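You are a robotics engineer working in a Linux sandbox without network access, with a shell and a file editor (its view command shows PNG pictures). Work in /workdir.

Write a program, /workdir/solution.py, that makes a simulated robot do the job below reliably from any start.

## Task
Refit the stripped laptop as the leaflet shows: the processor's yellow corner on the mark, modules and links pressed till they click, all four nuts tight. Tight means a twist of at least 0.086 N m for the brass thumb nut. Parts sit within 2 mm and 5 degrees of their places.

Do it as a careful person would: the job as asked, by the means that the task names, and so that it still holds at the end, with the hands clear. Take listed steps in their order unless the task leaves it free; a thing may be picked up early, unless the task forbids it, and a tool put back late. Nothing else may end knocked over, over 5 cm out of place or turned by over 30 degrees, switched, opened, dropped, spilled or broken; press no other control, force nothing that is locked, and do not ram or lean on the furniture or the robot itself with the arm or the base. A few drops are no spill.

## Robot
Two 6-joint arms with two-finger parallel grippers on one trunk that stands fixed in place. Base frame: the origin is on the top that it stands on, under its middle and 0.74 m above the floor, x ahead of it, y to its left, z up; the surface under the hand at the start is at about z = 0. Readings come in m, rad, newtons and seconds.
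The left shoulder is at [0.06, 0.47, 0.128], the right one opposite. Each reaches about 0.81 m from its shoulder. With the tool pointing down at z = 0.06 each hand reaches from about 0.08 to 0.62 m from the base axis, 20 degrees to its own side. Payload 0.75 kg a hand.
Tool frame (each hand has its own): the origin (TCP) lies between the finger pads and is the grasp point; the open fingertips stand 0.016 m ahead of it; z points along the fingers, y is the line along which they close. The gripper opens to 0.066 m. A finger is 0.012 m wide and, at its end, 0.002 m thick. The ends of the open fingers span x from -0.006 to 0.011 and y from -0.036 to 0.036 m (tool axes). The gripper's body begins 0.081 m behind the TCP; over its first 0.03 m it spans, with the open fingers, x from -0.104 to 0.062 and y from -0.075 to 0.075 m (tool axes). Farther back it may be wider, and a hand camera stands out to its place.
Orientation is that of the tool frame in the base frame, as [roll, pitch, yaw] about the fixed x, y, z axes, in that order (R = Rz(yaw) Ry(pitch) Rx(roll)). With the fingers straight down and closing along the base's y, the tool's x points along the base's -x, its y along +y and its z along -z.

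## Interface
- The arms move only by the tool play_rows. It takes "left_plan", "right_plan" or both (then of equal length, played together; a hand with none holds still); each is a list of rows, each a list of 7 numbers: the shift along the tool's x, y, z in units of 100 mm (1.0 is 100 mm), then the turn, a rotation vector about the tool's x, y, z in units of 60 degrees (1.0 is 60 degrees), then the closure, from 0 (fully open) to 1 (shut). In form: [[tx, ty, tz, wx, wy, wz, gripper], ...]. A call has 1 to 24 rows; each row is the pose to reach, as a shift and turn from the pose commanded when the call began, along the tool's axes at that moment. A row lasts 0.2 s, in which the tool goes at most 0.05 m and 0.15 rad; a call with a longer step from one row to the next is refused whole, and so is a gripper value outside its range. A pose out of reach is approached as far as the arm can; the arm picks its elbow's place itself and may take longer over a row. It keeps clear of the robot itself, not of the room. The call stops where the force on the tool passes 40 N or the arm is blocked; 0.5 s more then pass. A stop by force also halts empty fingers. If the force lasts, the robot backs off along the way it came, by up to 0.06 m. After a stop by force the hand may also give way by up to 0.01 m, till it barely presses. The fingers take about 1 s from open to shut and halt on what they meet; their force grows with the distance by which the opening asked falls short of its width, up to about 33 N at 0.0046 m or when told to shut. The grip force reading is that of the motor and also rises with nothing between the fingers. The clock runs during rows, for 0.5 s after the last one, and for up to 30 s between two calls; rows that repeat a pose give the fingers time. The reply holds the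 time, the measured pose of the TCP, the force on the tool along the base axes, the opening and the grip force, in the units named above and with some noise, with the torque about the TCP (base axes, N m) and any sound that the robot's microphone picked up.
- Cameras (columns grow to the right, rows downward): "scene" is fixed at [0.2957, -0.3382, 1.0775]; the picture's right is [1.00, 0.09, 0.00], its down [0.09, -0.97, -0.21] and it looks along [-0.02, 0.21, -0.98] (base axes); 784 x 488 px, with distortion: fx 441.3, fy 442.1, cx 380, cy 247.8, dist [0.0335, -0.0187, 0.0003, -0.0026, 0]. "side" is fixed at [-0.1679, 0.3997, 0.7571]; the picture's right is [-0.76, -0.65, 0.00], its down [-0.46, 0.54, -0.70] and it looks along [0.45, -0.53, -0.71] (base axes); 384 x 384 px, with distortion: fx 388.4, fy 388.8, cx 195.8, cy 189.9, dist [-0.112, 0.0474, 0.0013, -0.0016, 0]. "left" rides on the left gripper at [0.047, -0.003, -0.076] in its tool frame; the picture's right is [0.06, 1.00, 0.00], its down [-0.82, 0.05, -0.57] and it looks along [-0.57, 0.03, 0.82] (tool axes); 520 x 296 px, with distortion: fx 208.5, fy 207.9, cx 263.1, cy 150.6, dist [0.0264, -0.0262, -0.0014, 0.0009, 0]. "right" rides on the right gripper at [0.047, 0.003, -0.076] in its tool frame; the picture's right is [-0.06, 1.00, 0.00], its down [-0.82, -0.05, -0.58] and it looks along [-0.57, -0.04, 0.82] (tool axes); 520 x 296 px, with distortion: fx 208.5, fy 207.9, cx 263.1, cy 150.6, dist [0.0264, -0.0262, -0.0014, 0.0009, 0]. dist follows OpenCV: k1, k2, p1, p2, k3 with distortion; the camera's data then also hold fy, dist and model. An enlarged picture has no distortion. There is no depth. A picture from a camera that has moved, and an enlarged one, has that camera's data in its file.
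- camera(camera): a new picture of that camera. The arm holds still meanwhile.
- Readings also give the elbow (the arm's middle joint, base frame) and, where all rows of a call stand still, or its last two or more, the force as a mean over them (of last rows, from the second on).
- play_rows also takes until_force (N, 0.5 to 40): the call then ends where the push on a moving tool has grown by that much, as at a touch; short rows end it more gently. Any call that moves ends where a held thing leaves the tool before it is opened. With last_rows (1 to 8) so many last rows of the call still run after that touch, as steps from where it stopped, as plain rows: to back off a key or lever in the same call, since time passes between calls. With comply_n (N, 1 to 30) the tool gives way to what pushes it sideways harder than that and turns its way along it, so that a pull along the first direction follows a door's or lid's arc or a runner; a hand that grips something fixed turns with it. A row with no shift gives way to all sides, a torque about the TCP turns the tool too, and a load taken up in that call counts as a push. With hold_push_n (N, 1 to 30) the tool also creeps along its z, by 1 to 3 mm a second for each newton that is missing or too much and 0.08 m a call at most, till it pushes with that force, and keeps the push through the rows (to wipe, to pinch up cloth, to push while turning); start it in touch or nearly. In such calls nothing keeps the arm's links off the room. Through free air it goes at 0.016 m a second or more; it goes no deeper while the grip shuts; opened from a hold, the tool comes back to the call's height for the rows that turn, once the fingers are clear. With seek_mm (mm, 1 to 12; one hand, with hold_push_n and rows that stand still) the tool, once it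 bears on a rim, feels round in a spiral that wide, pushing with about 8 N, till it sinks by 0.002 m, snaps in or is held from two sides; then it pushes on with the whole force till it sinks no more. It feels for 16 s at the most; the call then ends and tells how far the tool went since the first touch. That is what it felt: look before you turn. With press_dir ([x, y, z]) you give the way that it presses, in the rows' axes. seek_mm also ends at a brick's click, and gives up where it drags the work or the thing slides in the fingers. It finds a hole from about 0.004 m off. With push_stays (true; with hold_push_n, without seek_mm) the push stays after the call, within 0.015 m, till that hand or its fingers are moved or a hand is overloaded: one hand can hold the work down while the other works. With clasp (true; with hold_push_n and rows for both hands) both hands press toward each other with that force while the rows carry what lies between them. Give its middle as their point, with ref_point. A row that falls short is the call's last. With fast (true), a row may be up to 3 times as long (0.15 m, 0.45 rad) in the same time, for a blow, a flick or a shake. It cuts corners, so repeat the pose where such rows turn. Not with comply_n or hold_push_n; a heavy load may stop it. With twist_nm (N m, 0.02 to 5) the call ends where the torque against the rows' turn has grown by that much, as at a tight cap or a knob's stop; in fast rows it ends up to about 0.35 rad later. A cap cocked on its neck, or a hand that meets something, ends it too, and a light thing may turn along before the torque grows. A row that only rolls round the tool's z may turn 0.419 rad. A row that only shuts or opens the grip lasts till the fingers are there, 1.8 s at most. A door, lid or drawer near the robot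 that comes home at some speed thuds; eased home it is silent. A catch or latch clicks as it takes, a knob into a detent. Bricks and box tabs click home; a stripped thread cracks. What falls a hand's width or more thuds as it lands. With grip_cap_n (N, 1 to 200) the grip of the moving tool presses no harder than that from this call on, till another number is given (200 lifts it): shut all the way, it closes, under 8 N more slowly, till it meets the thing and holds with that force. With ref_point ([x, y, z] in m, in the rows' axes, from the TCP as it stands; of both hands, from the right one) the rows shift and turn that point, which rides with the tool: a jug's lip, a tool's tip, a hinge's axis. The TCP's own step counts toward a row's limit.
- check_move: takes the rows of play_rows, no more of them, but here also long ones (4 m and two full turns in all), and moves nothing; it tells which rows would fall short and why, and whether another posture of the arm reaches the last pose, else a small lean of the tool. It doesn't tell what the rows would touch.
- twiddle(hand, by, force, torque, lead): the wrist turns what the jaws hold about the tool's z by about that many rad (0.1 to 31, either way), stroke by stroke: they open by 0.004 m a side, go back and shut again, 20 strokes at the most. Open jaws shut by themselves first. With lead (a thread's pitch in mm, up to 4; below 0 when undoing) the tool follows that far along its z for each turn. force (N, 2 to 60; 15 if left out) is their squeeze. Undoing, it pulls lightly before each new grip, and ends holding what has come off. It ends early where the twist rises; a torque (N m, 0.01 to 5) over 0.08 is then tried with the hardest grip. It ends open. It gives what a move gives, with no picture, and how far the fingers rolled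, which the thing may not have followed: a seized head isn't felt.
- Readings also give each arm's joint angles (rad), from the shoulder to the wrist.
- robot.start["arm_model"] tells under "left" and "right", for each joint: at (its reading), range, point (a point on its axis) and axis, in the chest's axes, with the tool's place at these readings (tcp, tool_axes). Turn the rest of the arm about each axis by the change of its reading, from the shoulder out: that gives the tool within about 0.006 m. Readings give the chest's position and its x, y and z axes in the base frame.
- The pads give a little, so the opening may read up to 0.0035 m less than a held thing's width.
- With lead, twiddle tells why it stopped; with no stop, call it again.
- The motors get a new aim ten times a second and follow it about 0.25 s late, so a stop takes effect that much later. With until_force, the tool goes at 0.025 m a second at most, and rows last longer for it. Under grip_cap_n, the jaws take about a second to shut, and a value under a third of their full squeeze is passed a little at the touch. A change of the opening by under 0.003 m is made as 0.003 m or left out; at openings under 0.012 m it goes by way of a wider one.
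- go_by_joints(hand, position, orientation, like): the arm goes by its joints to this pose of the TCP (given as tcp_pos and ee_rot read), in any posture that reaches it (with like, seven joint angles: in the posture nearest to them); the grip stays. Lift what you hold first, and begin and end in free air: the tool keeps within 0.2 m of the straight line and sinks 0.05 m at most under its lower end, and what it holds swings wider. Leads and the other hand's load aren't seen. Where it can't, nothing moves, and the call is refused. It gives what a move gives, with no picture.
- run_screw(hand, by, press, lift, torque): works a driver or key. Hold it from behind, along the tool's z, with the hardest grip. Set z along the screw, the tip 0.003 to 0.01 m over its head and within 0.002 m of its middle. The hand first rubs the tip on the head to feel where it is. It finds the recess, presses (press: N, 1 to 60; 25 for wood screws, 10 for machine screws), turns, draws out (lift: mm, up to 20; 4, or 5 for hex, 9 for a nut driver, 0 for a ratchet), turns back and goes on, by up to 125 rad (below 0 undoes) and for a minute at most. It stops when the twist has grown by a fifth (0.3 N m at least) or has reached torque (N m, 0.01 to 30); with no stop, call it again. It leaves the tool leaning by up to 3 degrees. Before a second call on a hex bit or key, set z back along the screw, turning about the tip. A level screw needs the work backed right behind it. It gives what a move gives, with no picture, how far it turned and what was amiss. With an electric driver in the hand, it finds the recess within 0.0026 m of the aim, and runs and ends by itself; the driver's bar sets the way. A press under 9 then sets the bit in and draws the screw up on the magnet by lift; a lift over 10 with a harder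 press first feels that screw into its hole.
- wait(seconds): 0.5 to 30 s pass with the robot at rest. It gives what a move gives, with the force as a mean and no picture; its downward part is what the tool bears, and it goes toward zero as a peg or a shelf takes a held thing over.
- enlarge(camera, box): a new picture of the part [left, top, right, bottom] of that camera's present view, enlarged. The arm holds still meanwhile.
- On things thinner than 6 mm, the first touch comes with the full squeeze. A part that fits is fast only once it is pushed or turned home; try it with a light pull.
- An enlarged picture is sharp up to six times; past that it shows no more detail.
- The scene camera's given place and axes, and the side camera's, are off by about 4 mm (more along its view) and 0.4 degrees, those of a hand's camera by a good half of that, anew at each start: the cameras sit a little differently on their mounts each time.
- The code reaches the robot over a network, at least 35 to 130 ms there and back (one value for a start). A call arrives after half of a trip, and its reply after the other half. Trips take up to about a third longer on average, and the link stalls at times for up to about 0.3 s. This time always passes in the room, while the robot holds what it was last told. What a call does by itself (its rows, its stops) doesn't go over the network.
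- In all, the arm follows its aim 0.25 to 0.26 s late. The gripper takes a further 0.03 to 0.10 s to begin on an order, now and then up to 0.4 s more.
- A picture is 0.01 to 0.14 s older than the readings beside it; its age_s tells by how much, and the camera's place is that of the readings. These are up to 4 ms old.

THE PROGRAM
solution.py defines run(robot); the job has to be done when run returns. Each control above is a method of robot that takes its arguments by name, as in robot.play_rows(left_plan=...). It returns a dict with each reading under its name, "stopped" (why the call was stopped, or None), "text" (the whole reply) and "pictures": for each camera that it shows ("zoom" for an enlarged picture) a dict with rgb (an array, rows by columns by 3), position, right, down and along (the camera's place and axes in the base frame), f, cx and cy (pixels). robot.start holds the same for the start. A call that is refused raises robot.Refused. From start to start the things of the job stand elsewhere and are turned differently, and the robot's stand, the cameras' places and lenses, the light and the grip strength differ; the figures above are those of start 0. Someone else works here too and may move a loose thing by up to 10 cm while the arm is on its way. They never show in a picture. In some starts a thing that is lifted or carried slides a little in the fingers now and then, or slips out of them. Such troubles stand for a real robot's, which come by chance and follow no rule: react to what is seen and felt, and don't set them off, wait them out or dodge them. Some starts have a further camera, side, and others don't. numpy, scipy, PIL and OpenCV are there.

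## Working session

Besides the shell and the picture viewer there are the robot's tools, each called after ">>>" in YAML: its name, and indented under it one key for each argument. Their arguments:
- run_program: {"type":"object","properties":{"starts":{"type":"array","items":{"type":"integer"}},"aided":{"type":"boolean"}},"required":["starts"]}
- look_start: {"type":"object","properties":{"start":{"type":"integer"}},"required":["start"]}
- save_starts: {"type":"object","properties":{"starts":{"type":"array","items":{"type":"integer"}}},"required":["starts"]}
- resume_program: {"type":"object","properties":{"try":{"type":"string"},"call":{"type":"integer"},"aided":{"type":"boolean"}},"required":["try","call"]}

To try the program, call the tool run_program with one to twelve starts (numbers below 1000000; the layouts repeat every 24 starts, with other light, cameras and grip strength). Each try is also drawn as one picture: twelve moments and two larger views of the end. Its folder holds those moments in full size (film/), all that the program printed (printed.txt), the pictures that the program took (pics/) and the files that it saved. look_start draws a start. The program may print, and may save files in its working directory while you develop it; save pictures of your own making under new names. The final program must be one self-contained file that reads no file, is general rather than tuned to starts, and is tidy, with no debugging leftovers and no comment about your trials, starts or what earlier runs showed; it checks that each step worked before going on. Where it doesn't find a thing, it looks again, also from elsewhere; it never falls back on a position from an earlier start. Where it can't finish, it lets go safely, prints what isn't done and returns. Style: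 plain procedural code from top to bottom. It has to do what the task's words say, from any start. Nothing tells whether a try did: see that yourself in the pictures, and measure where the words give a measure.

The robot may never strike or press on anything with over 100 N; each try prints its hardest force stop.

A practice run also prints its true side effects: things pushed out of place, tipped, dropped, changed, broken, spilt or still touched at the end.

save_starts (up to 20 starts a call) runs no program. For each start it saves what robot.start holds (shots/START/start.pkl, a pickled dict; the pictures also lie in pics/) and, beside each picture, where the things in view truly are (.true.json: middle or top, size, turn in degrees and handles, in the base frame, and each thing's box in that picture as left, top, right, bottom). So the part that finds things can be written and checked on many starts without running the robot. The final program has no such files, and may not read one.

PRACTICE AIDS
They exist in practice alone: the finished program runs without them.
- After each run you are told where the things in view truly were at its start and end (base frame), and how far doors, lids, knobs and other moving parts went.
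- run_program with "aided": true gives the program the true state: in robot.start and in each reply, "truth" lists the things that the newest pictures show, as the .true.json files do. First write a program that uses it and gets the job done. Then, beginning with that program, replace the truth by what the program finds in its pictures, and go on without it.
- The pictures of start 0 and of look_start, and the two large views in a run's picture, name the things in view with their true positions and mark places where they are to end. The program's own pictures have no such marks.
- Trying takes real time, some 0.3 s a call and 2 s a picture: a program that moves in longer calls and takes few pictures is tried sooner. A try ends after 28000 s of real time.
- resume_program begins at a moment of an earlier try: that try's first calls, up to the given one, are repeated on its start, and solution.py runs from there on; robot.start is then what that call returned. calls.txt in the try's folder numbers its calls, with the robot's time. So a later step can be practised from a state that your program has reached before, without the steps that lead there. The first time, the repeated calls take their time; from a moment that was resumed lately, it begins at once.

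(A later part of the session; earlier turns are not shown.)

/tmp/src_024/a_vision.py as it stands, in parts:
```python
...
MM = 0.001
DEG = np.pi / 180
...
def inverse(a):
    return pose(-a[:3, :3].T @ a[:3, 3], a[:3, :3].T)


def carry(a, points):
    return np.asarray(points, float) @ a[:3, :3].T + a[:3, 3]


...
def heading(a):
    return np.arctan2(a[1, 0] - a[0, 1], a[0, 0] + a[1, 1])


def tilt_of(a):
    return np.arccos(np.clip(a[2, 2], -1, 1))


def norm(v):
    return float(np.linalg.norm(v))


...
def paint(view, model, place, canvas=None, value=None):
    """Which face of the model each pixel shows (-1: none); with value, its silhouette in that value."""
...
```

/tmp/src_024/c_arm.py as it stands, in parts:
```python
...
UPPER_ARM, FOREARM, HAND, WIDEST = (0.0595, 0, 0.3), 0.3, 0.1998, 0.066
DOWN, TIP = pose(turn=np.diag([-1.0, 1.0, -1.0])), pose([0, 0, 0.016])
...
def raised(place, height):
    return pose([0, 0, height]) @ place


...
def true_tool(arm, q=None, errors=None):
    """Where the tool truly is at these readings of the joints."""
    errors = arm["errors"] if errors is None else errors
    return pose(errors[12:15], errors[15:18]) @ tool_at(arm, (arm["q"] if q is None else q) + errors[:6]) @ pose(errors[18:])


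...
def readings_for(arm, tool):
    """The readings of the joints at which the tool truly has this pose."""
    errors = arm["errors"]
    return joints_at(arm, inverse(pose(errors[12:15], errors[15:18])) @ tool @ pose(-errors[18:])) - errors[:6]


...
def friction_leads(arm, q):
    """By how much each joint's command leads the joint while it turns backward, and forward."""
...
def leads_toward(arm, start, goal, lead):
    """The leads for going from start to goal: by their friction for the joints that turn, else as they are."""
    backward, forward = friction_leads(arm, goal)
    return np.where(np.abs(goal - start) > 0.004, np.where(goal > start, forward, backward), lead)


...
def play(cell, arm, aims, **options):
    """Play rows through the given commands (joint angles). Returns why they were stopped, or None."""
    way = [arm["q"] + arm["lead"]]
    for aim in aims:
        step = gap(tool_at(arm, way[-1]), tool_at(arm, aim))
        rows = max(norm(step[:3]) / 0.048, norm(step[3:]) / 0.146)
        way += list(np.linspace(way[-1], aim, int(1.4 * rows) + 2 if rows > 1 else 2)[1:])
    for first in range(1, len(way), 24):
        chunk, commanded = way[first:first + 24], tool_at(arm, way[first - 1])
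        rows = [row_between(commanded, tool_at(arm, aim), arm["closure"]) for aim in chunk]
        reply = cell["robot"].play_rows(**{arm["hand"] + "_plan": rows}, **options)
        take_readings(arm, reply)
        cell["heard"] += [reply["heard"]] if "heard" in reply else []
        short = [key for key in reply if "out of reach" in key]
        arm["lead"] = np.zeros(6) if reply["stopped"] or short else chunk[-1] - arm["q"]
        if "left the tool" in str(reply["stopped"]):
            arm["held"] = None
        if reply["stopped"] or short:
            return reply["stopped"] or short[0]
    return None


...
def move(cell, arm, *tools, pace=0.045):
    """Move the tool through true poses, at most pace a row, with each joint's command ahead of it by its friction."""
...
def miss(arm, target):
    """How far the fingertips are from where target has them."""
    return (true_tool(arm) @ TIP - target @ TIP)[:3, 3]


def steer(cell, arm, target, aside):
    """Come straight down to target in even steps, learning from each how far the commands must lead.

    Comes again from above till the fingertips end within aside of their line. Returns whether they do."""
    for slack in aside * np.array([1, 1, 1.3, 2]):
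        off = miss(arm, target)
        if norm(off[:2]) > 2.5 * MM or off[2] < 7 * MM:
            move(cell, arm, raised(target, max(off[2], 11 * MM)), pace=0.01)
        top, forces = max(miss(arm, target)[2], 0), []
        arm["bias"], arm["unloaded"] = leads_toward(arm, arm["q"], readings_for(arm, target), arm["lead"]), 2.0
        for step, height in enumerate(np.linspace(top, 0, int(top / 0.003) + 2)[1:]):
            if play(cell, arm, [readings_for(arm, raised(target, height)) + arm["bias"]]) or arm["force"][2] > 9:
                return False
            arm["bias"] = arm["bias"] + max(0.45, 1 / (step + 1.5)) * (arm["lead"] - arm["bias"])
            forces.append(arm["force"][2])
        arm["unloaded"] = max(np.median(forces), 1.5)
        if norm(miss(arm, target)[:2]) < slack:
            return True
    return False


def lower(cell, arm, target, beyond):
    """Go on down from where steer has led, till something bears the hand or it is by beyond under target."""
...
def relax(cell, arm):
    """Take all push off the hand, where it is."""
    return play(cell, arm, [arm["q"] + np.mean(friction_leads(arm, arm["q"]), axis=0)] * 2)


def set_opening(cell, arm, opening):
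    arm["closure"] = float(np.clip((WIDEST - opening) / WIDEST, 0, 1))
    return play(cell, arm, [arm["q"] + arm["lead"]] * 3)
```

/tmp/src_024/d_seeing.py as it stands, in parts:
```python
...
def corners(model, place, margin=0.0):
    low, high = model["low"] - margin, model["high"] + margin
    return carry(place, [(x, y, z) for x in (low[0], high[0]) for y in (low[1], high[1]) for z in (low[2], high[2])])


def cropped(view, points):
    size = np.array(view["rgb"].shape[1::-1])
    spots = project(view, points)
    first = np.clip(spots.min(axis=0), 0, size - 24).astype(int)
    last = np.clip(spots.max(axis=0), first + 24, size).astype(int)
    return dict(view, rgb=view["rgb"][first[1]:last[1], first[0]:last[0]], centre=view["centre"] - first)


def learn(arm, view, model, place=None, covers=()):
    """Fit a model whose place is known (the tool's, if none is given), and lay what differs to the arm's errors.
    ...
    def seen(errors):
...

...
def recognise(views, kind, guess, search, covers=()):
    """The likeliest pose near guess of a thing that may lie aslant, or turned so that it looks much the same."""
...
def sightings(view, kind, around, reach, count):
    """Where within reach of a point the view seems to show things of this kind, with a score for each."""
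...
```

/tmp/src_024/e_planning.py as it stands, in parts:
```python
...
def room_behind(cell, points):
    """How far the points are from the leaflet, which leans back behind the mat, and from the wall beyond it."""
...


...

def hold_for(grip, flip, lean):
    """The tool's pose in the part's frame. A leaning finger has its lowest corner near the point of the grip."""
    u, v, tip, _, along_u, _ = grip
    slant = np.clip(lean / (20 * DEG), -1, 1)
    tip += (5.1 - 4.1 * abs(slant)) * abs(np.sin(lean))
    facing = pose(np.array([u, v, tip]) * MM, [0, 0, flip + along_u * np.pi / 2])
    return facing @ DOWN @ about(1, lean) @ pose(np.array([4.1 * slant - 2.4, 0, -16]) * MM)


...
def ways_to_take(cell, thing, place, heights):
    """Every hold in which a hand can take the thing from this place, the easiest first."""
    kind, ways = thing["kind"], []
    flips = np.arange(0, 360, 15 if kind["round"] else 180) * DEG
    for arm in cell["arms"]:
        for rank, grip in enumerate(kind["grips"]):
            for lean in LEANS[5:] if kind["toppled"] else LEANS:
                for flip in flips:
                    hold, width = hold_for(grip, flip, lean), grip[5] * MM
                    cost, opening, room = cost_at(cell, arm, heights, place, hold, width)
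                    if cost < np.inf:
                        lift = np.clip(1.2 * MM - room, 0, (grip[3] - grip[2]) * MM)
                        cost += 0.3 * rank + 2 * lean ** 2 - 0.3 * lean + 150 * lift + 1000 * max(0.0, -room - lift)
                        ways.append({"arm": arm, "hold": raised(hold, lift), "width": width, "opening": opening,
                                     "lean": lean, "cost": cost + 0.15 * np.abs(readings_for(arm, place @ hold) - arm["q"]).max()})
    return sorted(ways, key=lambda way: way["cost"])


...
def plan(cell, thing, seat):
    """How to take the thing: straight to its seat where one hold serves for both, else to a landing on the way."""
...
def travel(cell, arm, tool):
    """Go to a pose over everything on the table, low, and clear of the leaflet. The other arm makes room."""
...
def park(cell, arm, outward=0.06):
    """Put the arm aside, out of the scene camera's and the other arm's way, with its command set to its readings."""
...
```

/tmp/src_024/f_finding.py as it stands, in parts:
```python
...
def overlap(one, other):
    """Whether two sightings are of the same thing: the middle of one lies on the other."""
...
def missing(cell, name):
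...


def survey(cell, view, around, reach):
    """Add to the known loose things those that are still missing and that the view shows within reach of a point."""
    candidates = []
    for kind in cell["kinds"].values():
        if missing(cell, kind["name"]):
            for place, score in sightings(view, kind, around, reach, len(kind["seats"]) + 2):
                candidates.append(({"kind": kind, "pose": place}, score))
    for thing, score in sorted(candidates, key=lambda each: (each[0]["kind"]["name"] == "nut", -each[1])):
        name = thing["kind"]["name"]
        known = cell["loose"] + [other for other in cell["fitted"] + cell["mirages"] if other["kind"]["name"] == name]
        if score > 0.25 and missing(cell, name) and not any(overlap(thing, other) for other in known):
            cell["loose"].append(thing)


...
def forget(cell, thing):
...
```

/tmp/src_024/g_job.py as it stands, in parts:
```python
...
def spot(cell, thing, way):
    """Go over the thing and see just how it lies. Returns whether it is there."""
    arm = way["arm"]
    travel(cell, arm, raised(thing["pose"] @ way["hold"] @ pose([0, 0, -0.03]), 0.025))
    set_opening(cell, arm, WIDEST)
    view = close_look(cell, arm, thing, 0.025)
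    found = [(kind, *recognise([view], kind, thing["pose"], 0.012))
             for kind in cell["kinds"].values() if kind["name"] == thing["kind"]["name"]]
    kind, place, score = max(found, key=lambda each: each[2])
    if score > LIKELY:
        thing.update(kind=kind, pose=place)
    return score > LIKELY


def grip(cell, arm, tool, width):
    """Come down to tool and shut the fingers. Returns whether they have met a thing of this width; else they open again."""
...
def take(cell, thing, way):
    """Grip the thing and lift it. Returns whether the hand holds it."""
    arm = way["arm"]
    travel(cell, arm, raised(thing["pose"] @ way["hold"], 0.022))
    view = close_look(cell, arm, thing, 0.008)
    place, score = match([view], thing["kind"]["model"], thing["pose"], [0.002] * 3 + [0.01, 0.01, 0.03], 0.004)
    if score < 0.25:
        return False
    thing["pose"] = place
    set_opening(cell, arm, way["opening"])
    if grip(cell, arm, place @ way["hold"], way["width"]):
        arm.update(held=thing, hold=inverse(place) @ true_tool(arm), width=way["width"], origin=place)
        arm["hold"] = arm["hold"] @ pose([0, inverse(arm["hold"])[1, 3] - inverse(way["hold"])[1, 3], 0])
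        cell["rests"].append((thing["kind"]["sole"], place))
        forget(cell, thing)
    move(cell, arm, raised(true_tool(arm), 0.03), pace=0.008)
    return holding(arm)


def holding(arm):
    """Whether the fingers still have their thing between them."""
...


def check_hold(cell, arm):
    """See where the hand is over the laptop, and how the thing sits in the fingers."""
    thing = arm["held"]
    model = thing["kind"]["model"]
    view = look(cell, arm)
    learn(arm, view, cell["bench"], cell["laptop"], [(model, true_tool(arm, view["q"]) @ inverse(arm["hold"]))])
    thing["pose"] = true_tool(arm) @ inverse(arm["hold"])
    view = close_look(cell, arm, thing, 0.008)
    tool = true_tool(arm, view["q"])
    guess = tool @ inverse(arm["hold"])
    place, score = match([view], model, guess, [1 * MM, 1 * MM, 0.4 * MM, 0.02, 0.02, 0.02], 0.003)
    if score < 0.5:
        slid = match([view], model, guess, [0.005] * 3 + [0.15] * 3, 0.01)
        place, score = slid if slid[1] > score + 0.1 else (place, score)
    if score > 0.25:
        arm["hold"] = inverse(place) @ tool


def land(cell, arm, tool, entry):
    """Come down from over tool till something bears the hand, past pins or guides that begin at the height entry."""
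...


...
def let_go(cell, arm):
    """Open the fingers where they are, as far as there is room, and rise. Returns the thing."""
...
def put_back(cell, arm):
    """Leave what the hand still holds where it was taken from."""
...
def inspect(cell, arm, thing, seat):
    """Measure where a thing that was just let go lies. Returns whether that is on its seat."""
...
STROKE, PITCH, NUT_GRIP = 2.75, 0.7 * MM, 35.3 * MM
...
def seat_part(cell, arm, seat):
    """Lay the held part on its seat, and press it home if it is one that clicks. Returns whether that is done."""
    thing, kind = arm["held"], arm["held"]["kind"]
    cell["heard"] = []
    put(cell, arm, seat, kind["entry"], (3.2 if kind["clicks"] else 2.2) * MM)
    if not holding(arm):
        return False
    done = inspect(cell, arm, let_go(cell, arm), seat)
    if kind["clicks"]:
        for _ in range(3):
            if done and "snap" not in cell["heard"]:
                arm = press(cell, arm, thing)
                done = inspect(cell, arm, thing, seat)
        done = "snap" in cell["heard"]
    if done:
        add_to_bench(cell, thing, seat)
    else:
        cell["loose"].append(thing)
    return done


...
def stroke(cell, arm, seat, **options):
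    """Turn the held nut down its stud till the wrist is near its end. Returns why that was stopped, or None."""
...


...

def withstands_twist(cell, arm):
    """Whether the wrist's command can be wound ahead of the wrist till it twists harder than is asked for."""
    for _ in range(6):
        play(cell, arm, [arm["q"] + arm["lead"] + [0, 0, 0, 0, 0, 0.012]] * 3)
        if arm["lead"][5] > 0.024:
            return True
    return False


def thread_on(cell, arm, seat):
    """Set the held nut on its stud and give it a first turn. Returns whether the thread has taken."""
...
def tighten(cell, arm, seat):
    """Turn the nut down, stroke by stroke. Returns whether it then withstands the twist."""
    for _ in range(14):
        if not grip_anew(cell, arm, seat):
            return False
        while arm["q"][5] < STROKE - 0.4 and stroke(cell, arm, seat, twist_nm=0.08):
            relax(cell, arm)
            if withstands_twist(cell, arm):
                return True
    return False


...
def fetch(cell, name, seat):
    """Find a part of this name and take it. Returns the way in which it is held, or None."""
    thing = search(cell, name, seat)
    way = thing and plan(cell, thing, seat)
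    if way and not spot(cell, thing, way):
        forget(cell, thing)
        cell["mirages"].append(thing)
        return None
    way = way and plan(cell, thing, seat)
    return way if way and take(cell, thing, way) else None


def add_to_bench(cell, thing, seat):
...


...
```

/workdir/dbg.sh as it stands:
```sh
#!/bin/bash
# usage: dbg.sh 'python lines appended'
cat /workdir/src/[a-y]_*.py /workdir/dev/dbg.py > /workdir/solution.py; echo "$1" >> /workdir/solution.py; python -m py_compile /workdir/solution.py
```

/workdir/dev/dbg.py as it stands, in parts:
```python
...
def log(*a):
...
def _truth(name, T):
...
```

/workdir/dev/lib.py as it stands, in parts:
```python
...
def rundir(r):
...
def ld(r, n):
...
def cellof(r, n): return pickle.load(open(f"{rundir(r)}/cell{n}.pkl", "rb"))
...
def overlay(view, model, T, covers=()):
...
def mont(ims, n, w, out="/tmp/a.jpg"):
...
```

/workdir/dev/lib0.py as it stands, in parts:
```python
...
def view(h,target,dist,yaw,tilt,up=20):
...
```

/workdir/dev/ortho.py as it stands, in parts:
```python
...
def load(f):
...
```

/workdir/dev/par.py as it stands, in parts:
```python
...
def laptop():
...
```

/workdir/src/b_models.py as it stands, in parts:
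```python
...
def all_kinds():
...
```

```bash
cd /workdir && python - <<'EOF'
import re
def sub(path, old, new):
    s = open(path).read(); assert s.count(old) == 1, (path, old, s.count(old)); open(path, "w").write(s.replace(old, new))

# ---- arm
sub("src/c_arm.py", '''        arm["lead"] = np.zeros(6) if reply["stopped"] or short else chunk[-1] - arm["q"]
''', '''        arm["lead"] = np.mean(friction_leads(arm, arm["q"]), axis=0) if reply["stopped"] or short else chunk[-1] - arm["q"]
''')
sub("src/c_arm.py", '''        off = miss(arm, target)
        if norm(off[:2]) > 2.5 * MM or off[2] < 7 * MM:
            move(cell, arm, raised(target, max(off[2], 11 * MM)), pace=0.01)
        top, forces = max(miss(arm, target)[2], 0), []
        arm["bias"], arm["unloaded"] = leads_toward(arm, arm["q"], readings_for(arm, target), arm["lead"]), 2.0
        for step, height in enumerate(np.linspace(top, 0, int(top / 0.003) + 2)[1:]):
            if play(''', '''        off = miss(arm, target)
        on_line = readings_for(arm, raised(target, off[2]))
        if norm(off[:2]) > 2.5 * MM or off[2] < 7 * MM or np.abs(on_line - arm["q"]).max() > 0.012:
            move(cell, arm, raised(target, max(off[2], 11 * MM)), pace=0.01)
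        top, forces = max(miss(arm, target)[2], 0), []
        arm["bias"] = leads_toward(arm, readings_for(arm, raised(target, top)), readings_for(arm, target), arm["lead"])
        arm["unloaded"], heights = 2.0, np.linspace(top, 0, int(top / 0.003) + 2)[1:]
        for step, height in enumerate([*heights, 0, 0, 0]):
            if step >= len(heights) and miss(arm, target)[2] < 2 * MM:
                break
            if play(''')

# ---- planning: names
s = open("src/e_planning.py").read()
s = s.replace("def hold_for(grip, flip, lean):", "def hold_for(pinch, flip, lean):").replace("along_u, _ = grip", "along_u, _ = pinch")
s = s.replace('for rank, grip in enumerate(kind["grips"]):', 'for rank, pinch in enumerate(kind["grips"]):')
s = s.replace("hold_for(grip, flip, lean), grip[5] * MM", "hold_for(pinch, flip, lean), pinch[5] * MM").replace("(grip[3] - grip[2])", "(pinch[3] - pinch[2])")
open("src/e_planning.py", "w").write(s)

# ---- finding
sub("src/f_finding.py", '''def survey(cell, view, around, reach):
''', '''def lookalike(cell, view, thing):
    """Whether a sighting is a picture on the leaflet or, for a nut, something of the laptop that is coloured like brass."""
    place, eye = thing["pose"][:3, 3], view["pose"][:3, 3]
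    if room_behind(cell, np.linspace(place, eye, 100)) < -0.005:
        return True
    if thing["kind"]["name"] != "nut":
        return False
    faces = paint(cropped(view, corners(thing["kind"]["model"], thing["pose"])), cell["bench"], cell["laptop"])
    red, _, blue = cell["bench"]["colours"][faces].reshape(-1, 3).T
    return np.mean(red > blue + 60) > 0.12


def survey(cell, view, around, reach):
''')
sub("src/f_finding.py", '''reach, len(kind["seats"]) + 2):
                candidates.append(({"kind": kind, "pose": place}, score))
''', '''reach, 2 * len(kind["seats"]) + 2):
                candidates.append(({"kind": kind, "pose": place}, score))
''')
sub("src/f_finding.py", '''        if score > 0.25 and missing(cell, name) and not any(overlap(thing, other) for other in known):
            cell["loose"].append(thing)
''', '''        if score > 0.25 and missing(cell, name) and not any(overlap(thing, other) for other in known):
            cell["loose"] += [] if lookalike(cell, view, thing) else [thing]
''')

# ---- job
sub("src/g_job.py", '''    found = [(kind, *recognise([view], kind, thing["pose"], 0.012))
             for kind in cell["kinds"].values() if kind["name"] == thing["kind"]["name"]]
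''', '''    found = [(kind, *each) for kind in cell["kinds"].values() if kind["name"] == thing["kind"]["name"]
             for each in [recognise([view], kind, thing["pose"], 0.012), *sightings(view, kind, thing["pose"][:3, 3], 0.02, 1)]]
''')
sub("src/g_job.py", '''    move(cell, arm, raised(true_tool(arm), 0.03), pace=0.008)
    return holding(arm)
''', '''    move(cell, arm, raised(true_tool(arm), 0.03), pace=0.008)
    if arm["force"][2] < -10:
        put_back(cell, arm)
    return holding(arm)
''')
sub("src/g_job.py", '''    """See where the hand is over the laptop, and how the thing sits in the fingers."""''',
 '''    """See how the thing sits in the fingers, and where the hand is over the laptop. Returns whether the laptop was seen."""''')
sub("src/g_job.py", '''    learn(arm, view, cell["bench"], cell["laptop"], [(model, true_tool(arm, view["q"]) @ inverse(arm["hold"]))])
''', '''    seen = learn(arm, view, cell["bench"], cell["laptop"], [(model, true_tool(arm, view["q"]) @ inverse(arm["hold"]))])
''')
sub("src/g_job.py", '''        arm["hold"] = inverse(place) @ tool

''', '''        arm["hold"] = inverse(place) @ tool
    return seen

''')
sub("src/g_job.py", '''        check_hold(cell, arm)
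        land(cell, arm, goal @ arm["hold"], entry)
''', '''        if not check_hold(cell, arm):
            travel(cell, arm, raised(goal @ arm["hold"], 0.07))
            if not check_hold(cell, arm):
                continue
            travel(cell, arm, raised(goal @ arm["hold"], entry + 0.016))
        land(cell, arm, goal @ arm["hold"], entry)
''')
sub("src/g_job.py", '''    way = thing and plan(cell, thing, seat)
    if way and not spot(cell, thing, way):
        forget(cell, thing)
        cell["mirages"].append(thing)
        return None
    way = way and plan(cell, thing, seat)
    return way if way and take(cell, thing, way) else None
''', '''    if thing is None:
        return None
    way = plan(cell, thing, seat)
    way = way and spot(cell, thing, way) and plan(cell, thing, seat)
    if way and take(cell, thing, way):
        return way
    thing["misses"] = thing.get("misses", 0) + 1
    if not way or thing["misses"] > 2:
        forget(cell, thing)
        cell["mirages"].append(thing)
    return None
''')
EOF
cat > dev/t53.py <<'EOF'
exec(open("/workdir/dev/lib.py").read())
r=sys.argv[1]
cell=cellof(r,sorted(int(f.split("cell")[1][:-4]) for f in glob.glob(rundir(r)+"/cell*.pkl"))[0])
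n=int(sorted(glob.glob(rundir(r)+"/d*survey.pkl"))[0].split("/d")[-1][:3]); v=ld(r,n)["view"]
cell["kinds"]=all_kinds(); cell["loose"]=[]
t=time.time(); survey(cell,v,carry(cell["laptop"], [0, 0.015, 0.009]), (0.32, 0.53)); print(time.time()-t)
for t in cell["loose"]:
    L=inverse(cell["laptop"])@t["pose"]; print(t["kind"]["name"],t["kind"]["toppled"],L[:3,3]/MM,round(heading(L)/DEG),round(tilt_of(L)/DEG))
EOF
python dev/t53.py 24:2; grep -h "learn" runs/024_start*/log.txt | awk '{print $5,$7}' | sort | uniq -c | sort -k3 -n | head -20
```

```text
33.296661138534546
battery False [-300.3  164.5    7.2] 0 0
red speaker False [ 208.1 -110.8    7.1] 178 0
fan False [-232.1   88.2    7.6] 0 0
red link False [406.6 -80.8   2.5] -119 0
radio card False [-330.9  -35.2   12.2] 0 0
memory module False [-330.1   88.4   14.9] 0 0
blue speaker False [-298.8 -136.2    8.4] 179 9
drive False [240.4 169.3  12.8] 0 0
memory module False [-330.1   26.3   14.7] 0 0
heat sink False [ -0.  146.7   8.9] 0 0
processor False [315.8  77.3  11.7] 0 0
port board False [314.5   1.7  12.9] 0 0
fan False [232.3  88.9   5.7] 0 0
drive False [355.8 168.9  12.6] -1 0
yellow link False [379.9 196.1  -0.7] -23 0
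nut False [-129.8 -234.9    9.6] 91 0
nut False [  46.3 -177.6   10.2] 91 0
nut False [ 275.  -102.8   11.6] 95 0
      1 False 0.18
      1 True 0.30
      2 True 0.54
      1 True 0.56
      2 True 0.58
      3 True 0.59
      1 True 0.60
      3 True 0.61
      5 True 0.62
      6 True 0.63
      7 True 0.64
      3 True 0.65
     11 True 0.66
      7 True 0.67
     10 True 0.68
      9 True 0.69
     12 True 0.70
     12 True 0.71
     13 True 0.72
     19 True 0.73
```

```bash
cd /workdir && cat > dev/t54.py <<'EOF'
exec(open("/workdir/dev/lib.py").read())
K=all_kinds(); d=ld("24:3",154); k=K["drive"]; cell=cellof("24:3",1077)
a=recognise([d["view"]],k,d["guess"],0.012); b=sightings(d["view"],k,d["guess"][:3,3],0.02,1)[0]
for p,s in (a,b):
    L=inverse(cell["laptop"])@p; print(L[:3,3]/MM,heading(L)/DEG,tilt_of(L)/DEG,s)
mont([overlay(d["view"],k["model"],a[0]),overlay(d["view"],k["model"],b[0])],2,700)
EOF
python dev/t54.py
```

```text
[347.2 177.2  11.4] 179.5224825232899 14.542106470983788 0.493688554644157
[350.1 175.7  15.4] 0.8946346062123322 0.33128170731479906 0.8463611209429185
```

View /tmp/a.jpg

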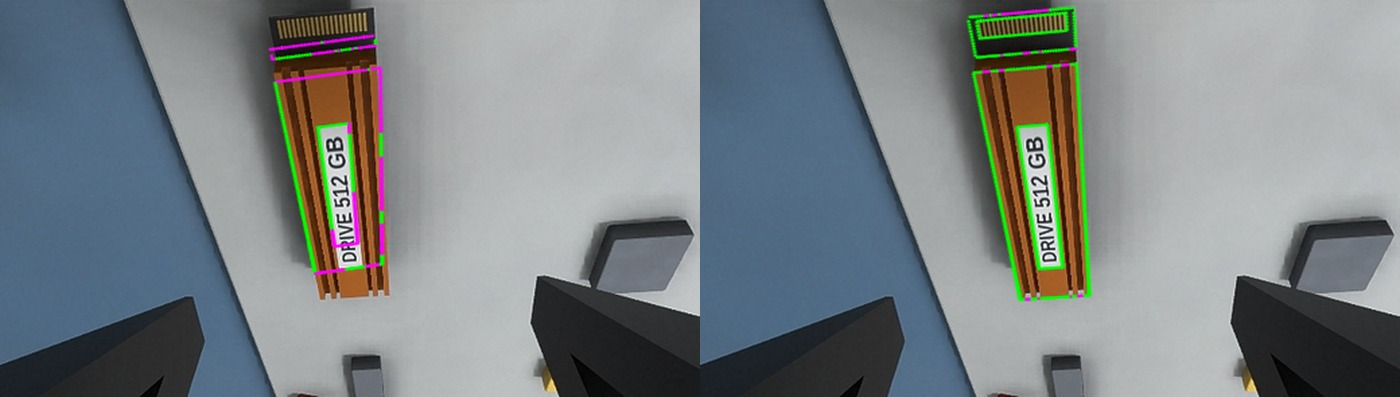

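```bash
cd /workdir && python dev/t51.py 24:2; grep -A22 -m1 "survey" runs/024_start2/log.txt | grep nut
```

```text
nut [  46.3 -177.6   10.2] 91 0 0.75
nut [-129.8 -234.9    9.6] 91 0 0.77
nut [ 275.  -102.8   11.6] 95 0 0.74
nut [-132.5  299.3    8.2] 90 12 0.49
nut [89.1 11.9  7.7] 88 0 0.04
nut [369.2 193.3   8.7] 91 6 0.21
nut [379.8 190.1   8.2] 84 0 0.21
toppled nut [291.1   0.6  10.8] 178 11 0.74
toppled nut [-25.2 293.5  14.1] -101 8 0.68
toppled nut [86.  10.9 14.2] -178 15 0.49
toppled nut [-249.7 -128.8    9.4] 85 0 0.64
toppled nut [207.4 171.9   8.6] 95 15 0.66
toppled nut [380.  170.1  10.1] 96 18 0.64
toppled nut [324.5 172.5   7.1] 91 5 0.65
  14      8      nut [-129.8 -234.9 9.6 h91.2 t0.0]
  14      8      nut [46.3 -177.6 10.1 h91.2 t0.0]
  14      8      nut [275.0 -102.8 11.6 h94.6 t0.0]
  14      8      topplednut [-25.7 291.6 14.4 h-98.9 t21.7]
```

View /tmp/a.jpg

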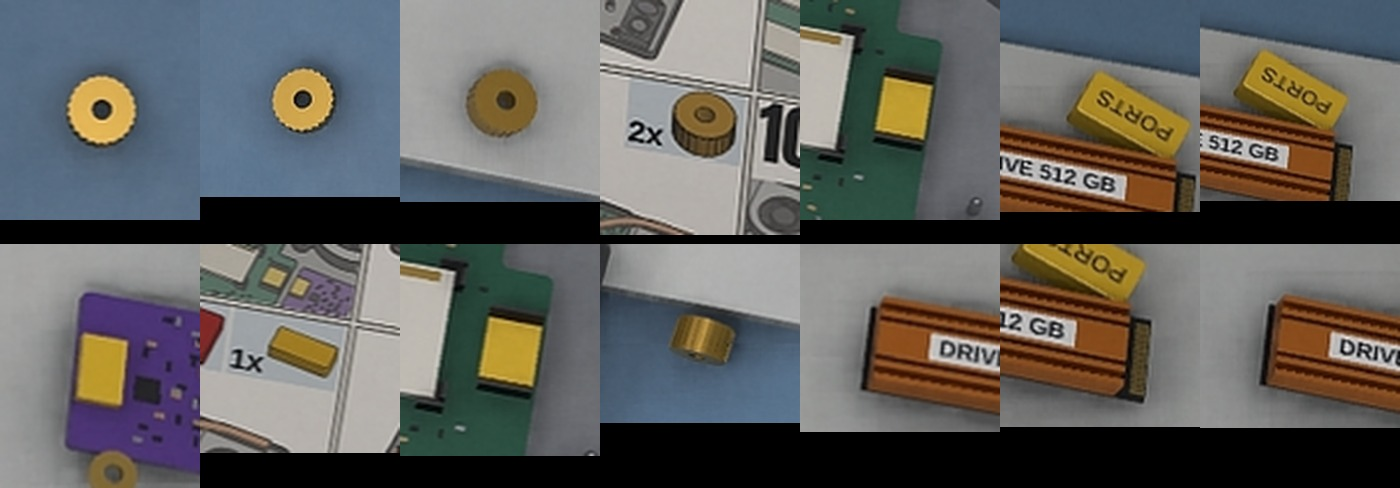

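```bash
cd /workdir && python - <<'EOF'
def sub(path, old, new):
    s = open(path).read(); assert s.count(old) == 1, (path, old, s.count(old)); open(path, "w").write(s.replace(old, new))
sub("src/f_finding.py", '''reach, 2 * len(kind["seats"]) + 2):''', '''reach, 12 if kind["name"] == "nut" else 4):''')
sub("src/g_job.py", '''def withstands_twist(cell, arm):
    """Whether the wrist's command can be wound ahead of the wrist till it twists harder than is asked for."""
    for _ in range(6):
        play(cell, arm, [arm["q"] + arm["lead"] + [0, 0, 0, 0, 0, 0.012]] * 3)
        if arm["lead"][5] > 0.024:
            return True
    return False
''', '''def withstands_twist(cell, arm):
    """Wind the wrist's command ahead of the wrist in small steps. Returns whether the twist rose high enough."""
    twists = []
    for _ in range(24):
        play(cell, arm, [arm["q"] + arm["lead"] + [0, 0, 0, 0, 0, 0.008]] * 3)
        twists.append(arm["twist"])
        if len(twists) > 3 and np.mean(twists[-4:]) > 0.18:
            break
    return np.mean(twists[-4:]) > 0.14
''')
sub("src/g_job.py", '''        while arm["q"][5] < STROKE - 0.4 and stroke(cell, arm, seat, twist_nm=0.08):
            relax(cell, arm)
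            if withstands_twist(cell, arm):
                return True
''', '''        for _ in range(3):
            if arm["q"][5] < STROKE - 0.4 and stroke(cell, arm, seat, twist_nm=0.08) and withstands_twist(cell, arm):
                return True
''')
sub("src/g_job.py", '''    inspect(cell, arm, let_go(cell, arm), seat)
    add_to_bench(cell, thing, seat)
    return tight
''', '''    inspect(cell, arm, let_go(cell, arm), seat)
    add_to_bench(cell, thing, seat)
    park(cell, arm)
    return tight
''')
EOF
python dev/t53.py 24:2 | tail -5; python - <<'EOF'
import pickle
d=pickle.load(open('/workdir/shots/2/start.pkl','rb')) if __import__('os').path.exists('/workdir/shots/2/start.pkl') else None
print(d and list(d.keys()))
EOF
grep -h "twist q6\|stroke stopped" runs/024_start*/log.txt | cut -c1-30,95-260 | head -40
```

```text
yellow link False [379.9 196.1  -0.7] -23 0
nut False [-129.8 -234.9    9.6] 91 0
nut False [  46.3 -177.6   10.2] 91 0
nut False [ 275.  -102.8   11.6] 95 0
nut True [-249.7 -128.8    9.4] 85 0
['stopped', 'text', 'time', 'left_tcp_pos', 'left_ee_rot', 'left_force', 'left_moment', 'left_opening', 'left_finger_force', 'left_joint angles', 'left_elbow', 'right_tcp_pos', 'right_ee_rot', 'right_force', 'right_moment', 'right_opening', 'right_finger_force', 'right_joint angles', 'right_elbow', 'chest position', 'chest axes', 'pictures', 'arm_model']
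 624    804    stroke stopped  commanded pose is q6 2.402 twist -0.09 tip [33.6 46.6 34.3] lead [0. 0. 0. 0. 0. 0.] F [-0.1  1.3 -1.5] 13.0 []
 626    806     twist q6 2.393 0.7  21.1] F [ 2.8  3.5 -8.3] 13.0
 627    807     twist q6 2.397-1.   29.4] F [ 2.5  2.8 -8.6] 13.0
 871   1182    stroke stopped  commanded pose is q6 0.093 twist -0.1 tip [-31.8  45.1  32.3] lead [0. 0. 0. 0. 0. 0.] F [2.9 3.7 1.5] 13.0 []
 873   1184     twist q6 0.088    0.2  17.1] F [ -0.1  -0.5 -11.7] 13.0
 874   1185     twist q6 0.093    0.6  24.1] F [ -0.1  -0.8 -13. ] 13.0
1485   1912    stroke stopped  commanded pose is q6 2.407 twist -0.08 tip [100.3 -69.9  34.5] lead [0. 0. 0. 0. 0. 0.] F [ 0.3 -0.2 -0.6] 13.0 []
1487   1915     twist q6 2.4014   0.3  18.6] F [ -1.3  -1.6 -12.1] 13.0
1488   1916     twist q6 2.4044   0.3  27.6] F [ 0.2  0.4 -8.5] 13.0
1634   2181    stroke stopped commanded pose is  q6 1.899 twist -0.04 tip [-101.1  -70.4   33.5] lead [0. 0. 0. 0. 0. 0.] F [ 0.5 -1.2  4.7] 13.0 []
1636   2183     twist q6 1.896  0.7   3.4  15.2] F [ 1.5 -3.3 -8.5] 13.0
1637   2184     twist q6 1.905 0.4   1.9  18.4] F [ 1.  -2.9 -8.9] 13.0
1638   2186     twist q6 1.914 0.4   1.5  21.4] F [ 1.4 -2.8 -8.7] 13.0
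1639   2187     twist q6 1.925 1.3   3.7  22.7] F [ 1.6 -2.9 -8.9] 13.0
1640   2188     twist q6 1.9380.3   3.8  21.4] F [ 1.2 -2.9 -8.9] 13.0
1641   2189     twist q6 1.942-0.7   3.9  29.4] F [  0.3  -0.6 -12. ] 13.0
 621    845    stroke stopped commanded pose is  q6 -2.574 twist -0.1 tip [32.  46.8 34.5] lead [0. 0. 0. 0. 0. 0.] F [1.2 3.2 3.8] 13.2 []
 623    847     twist q6 -2.58-0.1  24.6] F [  1.5   1.7 -10.7] 13.0
 708    913    stroke stopped commanded pose is  q6 -2.398 twist -0.07 tip [32.2 44.9 34.3] lead [0. 0. 0. 0. 0. 0.] F [-0.4 -1.4 -1.5] 13.0 []
 710    915     twist q6 -2.40  2.2  18.6] F [  2.1   3.  -10.2] 13.0
 711    916     twist q6 -2.39  1.6  19.4] F [  2.3   3.6 -10.6] 13.0
 712    917     twist q6 -2.38  0.3  24. ] F [  2.8   3.1 -10.5] 13.0
 713    919     twist q6 -2.37  1.8  20.7] F [ 2.1  3.1 -8.6] 13.0
 714    920     twist q6 -2.36  3.7  24.6] F [ 1.5  2.1 -9.7] 13.0
 923   1304    stroke stopped  commanded pose is q6 2.169 twist -0.1 tip [-32.4  46.   34.6] lead [0. 0. 0. 0. 0. 0.] F [-1.5 -2.9 -3.2] 13.0 []
 925   1306     twist q6 2.164    1.6  17.1] F [  1.8   2.3 -10.5] 13.0
 926   1307     twist q6 2.174    1.5  19.3] F [ -1.1  -2.4 -13.5] 13.0
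 927   1308     twist q6 2.182   -0.8  23.4] F [  0.9   0.9 -12.4] 13.0
 928   1309     twist q6 2.1956  -1.5  22.3] F [ 2.   3.4 -8.1] 13.0
 929   1311     twist q6 2.2105  -2.4  19.2] F [ -1.8  -3.6 -12.8] 13.0
 930   1312     twist q6 2.2154  -3.1  25.9] F [ -1.7  -3.1 -13.3] 13.0
1631   2171    stroke stopped  commanded pose is q6 2.415 twist -0.09 tip [101.6 -70.1  33.9] lead [0. 0. 0. 0. 0. 0.] F [-0.2  0.5  1.7] 13.0 []
1633   2174     twist q6 2.402    0.9  24.9] F [ 0.6  1.6 -8.4] 13.0
1807   2482    stroke stopped commanded pose is  q6 2.448 twist -0.1 tip [-100.3  -69.8   33.9] lead [0. 0. 0. 0. 0. 0.] F [-0.6  0.7  0.3] 13.0 []
1809   2484     twist q6 2.440-0.1   0.8  20.2] F [  0.7  -1.8 -12.1] 13.0
1810   2485     twist q6 2.446-0.    0.6  26.2] F [  0.5  -0.8 -11.6] 13.0
```

```bash
cd /workdir && cat > /tmp/extra.py <<'EOF'
_grip0 = grip
def grip(cell, arm, tool, width):
    if abs(width - 0.0299) < 1e-5 or abs(width - 0.0248) < 1e-5:
        opening = WIDEST * (1 - arm["closure"])
        if steer(cell, arm, raised(tool, 2.5 * MM), 1.5 * MM):
            lower(cell, arm, tool, 0)
        if norm(miss(arm, tool)[:2]) > 3 * MM or miss(arm, tool)[2] > 1.5 * MM:
            return False
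        set_opening(cell, arm, 0)
        log("WIDTH", width / MM, arm["opening"] / MM, "dz", miss(arm, tool)[2] / MM)
        if -4 * MM < arm["opening"] - width < (8.5 if width > 0.029 else 6) * MM:
            _S["wide"] = arm["opening"] + 1.2 * MM
            return True
        set_opening(cell, arm, opening)
        return False
    _S["wide"] = None
    return _grip0(cell, arm, tool, width)
_take0 = take
def take(cell, thing, way):
    r = _take0(cell, thing, way)
    if r and _S.get("wide"): way["arm"]["width"] = _S["wide"]
    log("lifted F", way["arm"]["force"])
    return r
_RAMP = open("ramp.txt", "w")
def _yaw(cell, arm):
    cell["robot"].camera(camera=arm["hand"])
    return _truth("nut", true_tool(arm) @ TIP).split("yaw")[-1]
def _ramp(cell, arm, step, count, done):
    q0, tw = arm["q"][5], []
    for k in range(count):
        play(cell, arm, [arm["q"] + arm["lead"] + [0, 0, 0, 0, 0, step]] * 3); tw.append(arm["twist"])
        print(_S["n"], f"dq {1000 * (arm['q'][5] - q0):.1f} lead {1000 * arm['lead'][5]:.1f} twist {arm['twist']} Fz {arm['force'][2]} open {arm['opening']/MM:.1f} grip {_S['rep'].get(arm['hand'] + '_finger_force')}", _yaw(cell, arm) if k % 4 == 0 else "", cell["heard"], file=_RAMP, flush=True)
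        if done(tw, arm["q"][5] - q0): break
    print("end", _yaw(cell, arm), file=_RAMP, flush=True)
    return tw
def withstands_twist(cell, arm):
    nuts = sum(t["kind"]["name"] == "nut" for t in cell["fitted"]); cell["heard"] = []
    print("== nut", nuts, "q6", arm["q"][5], "twist", arm["twist"], _yaw(cell, arm), file=_RAMP)
    top = 0.45 if nuts == 2 else 0.2
    tw = _ramp(cell, arm, 0.012, 36, lambda tw, dq: np.mean(tw[-3:]) > top)
    if nuts == 1:
        print("-- back", file=_RAMP)
        _ramp(cell, arm, -0.012, 30, lambda tw, dq: dq < -0.2)
        print("-- again", file=_RAMP)
        tw = _ramp(cell, arm, 0.015, 36, lambda tw, dq: np.mean(tw[-3:]) > top)
    return np.mean(tw[-4:]) > 0.13
EOF
./dbg.sh "$(cat /tmp/extra.py)"; rm -rf /tmp/src_025; cp -r src /tmp/src_025; (while true; do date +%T; free -m | sed -n 2p; uptime; sleep 120; done > /tmp/mon.txt 2>&1 &)
```

```text
(no output)
```

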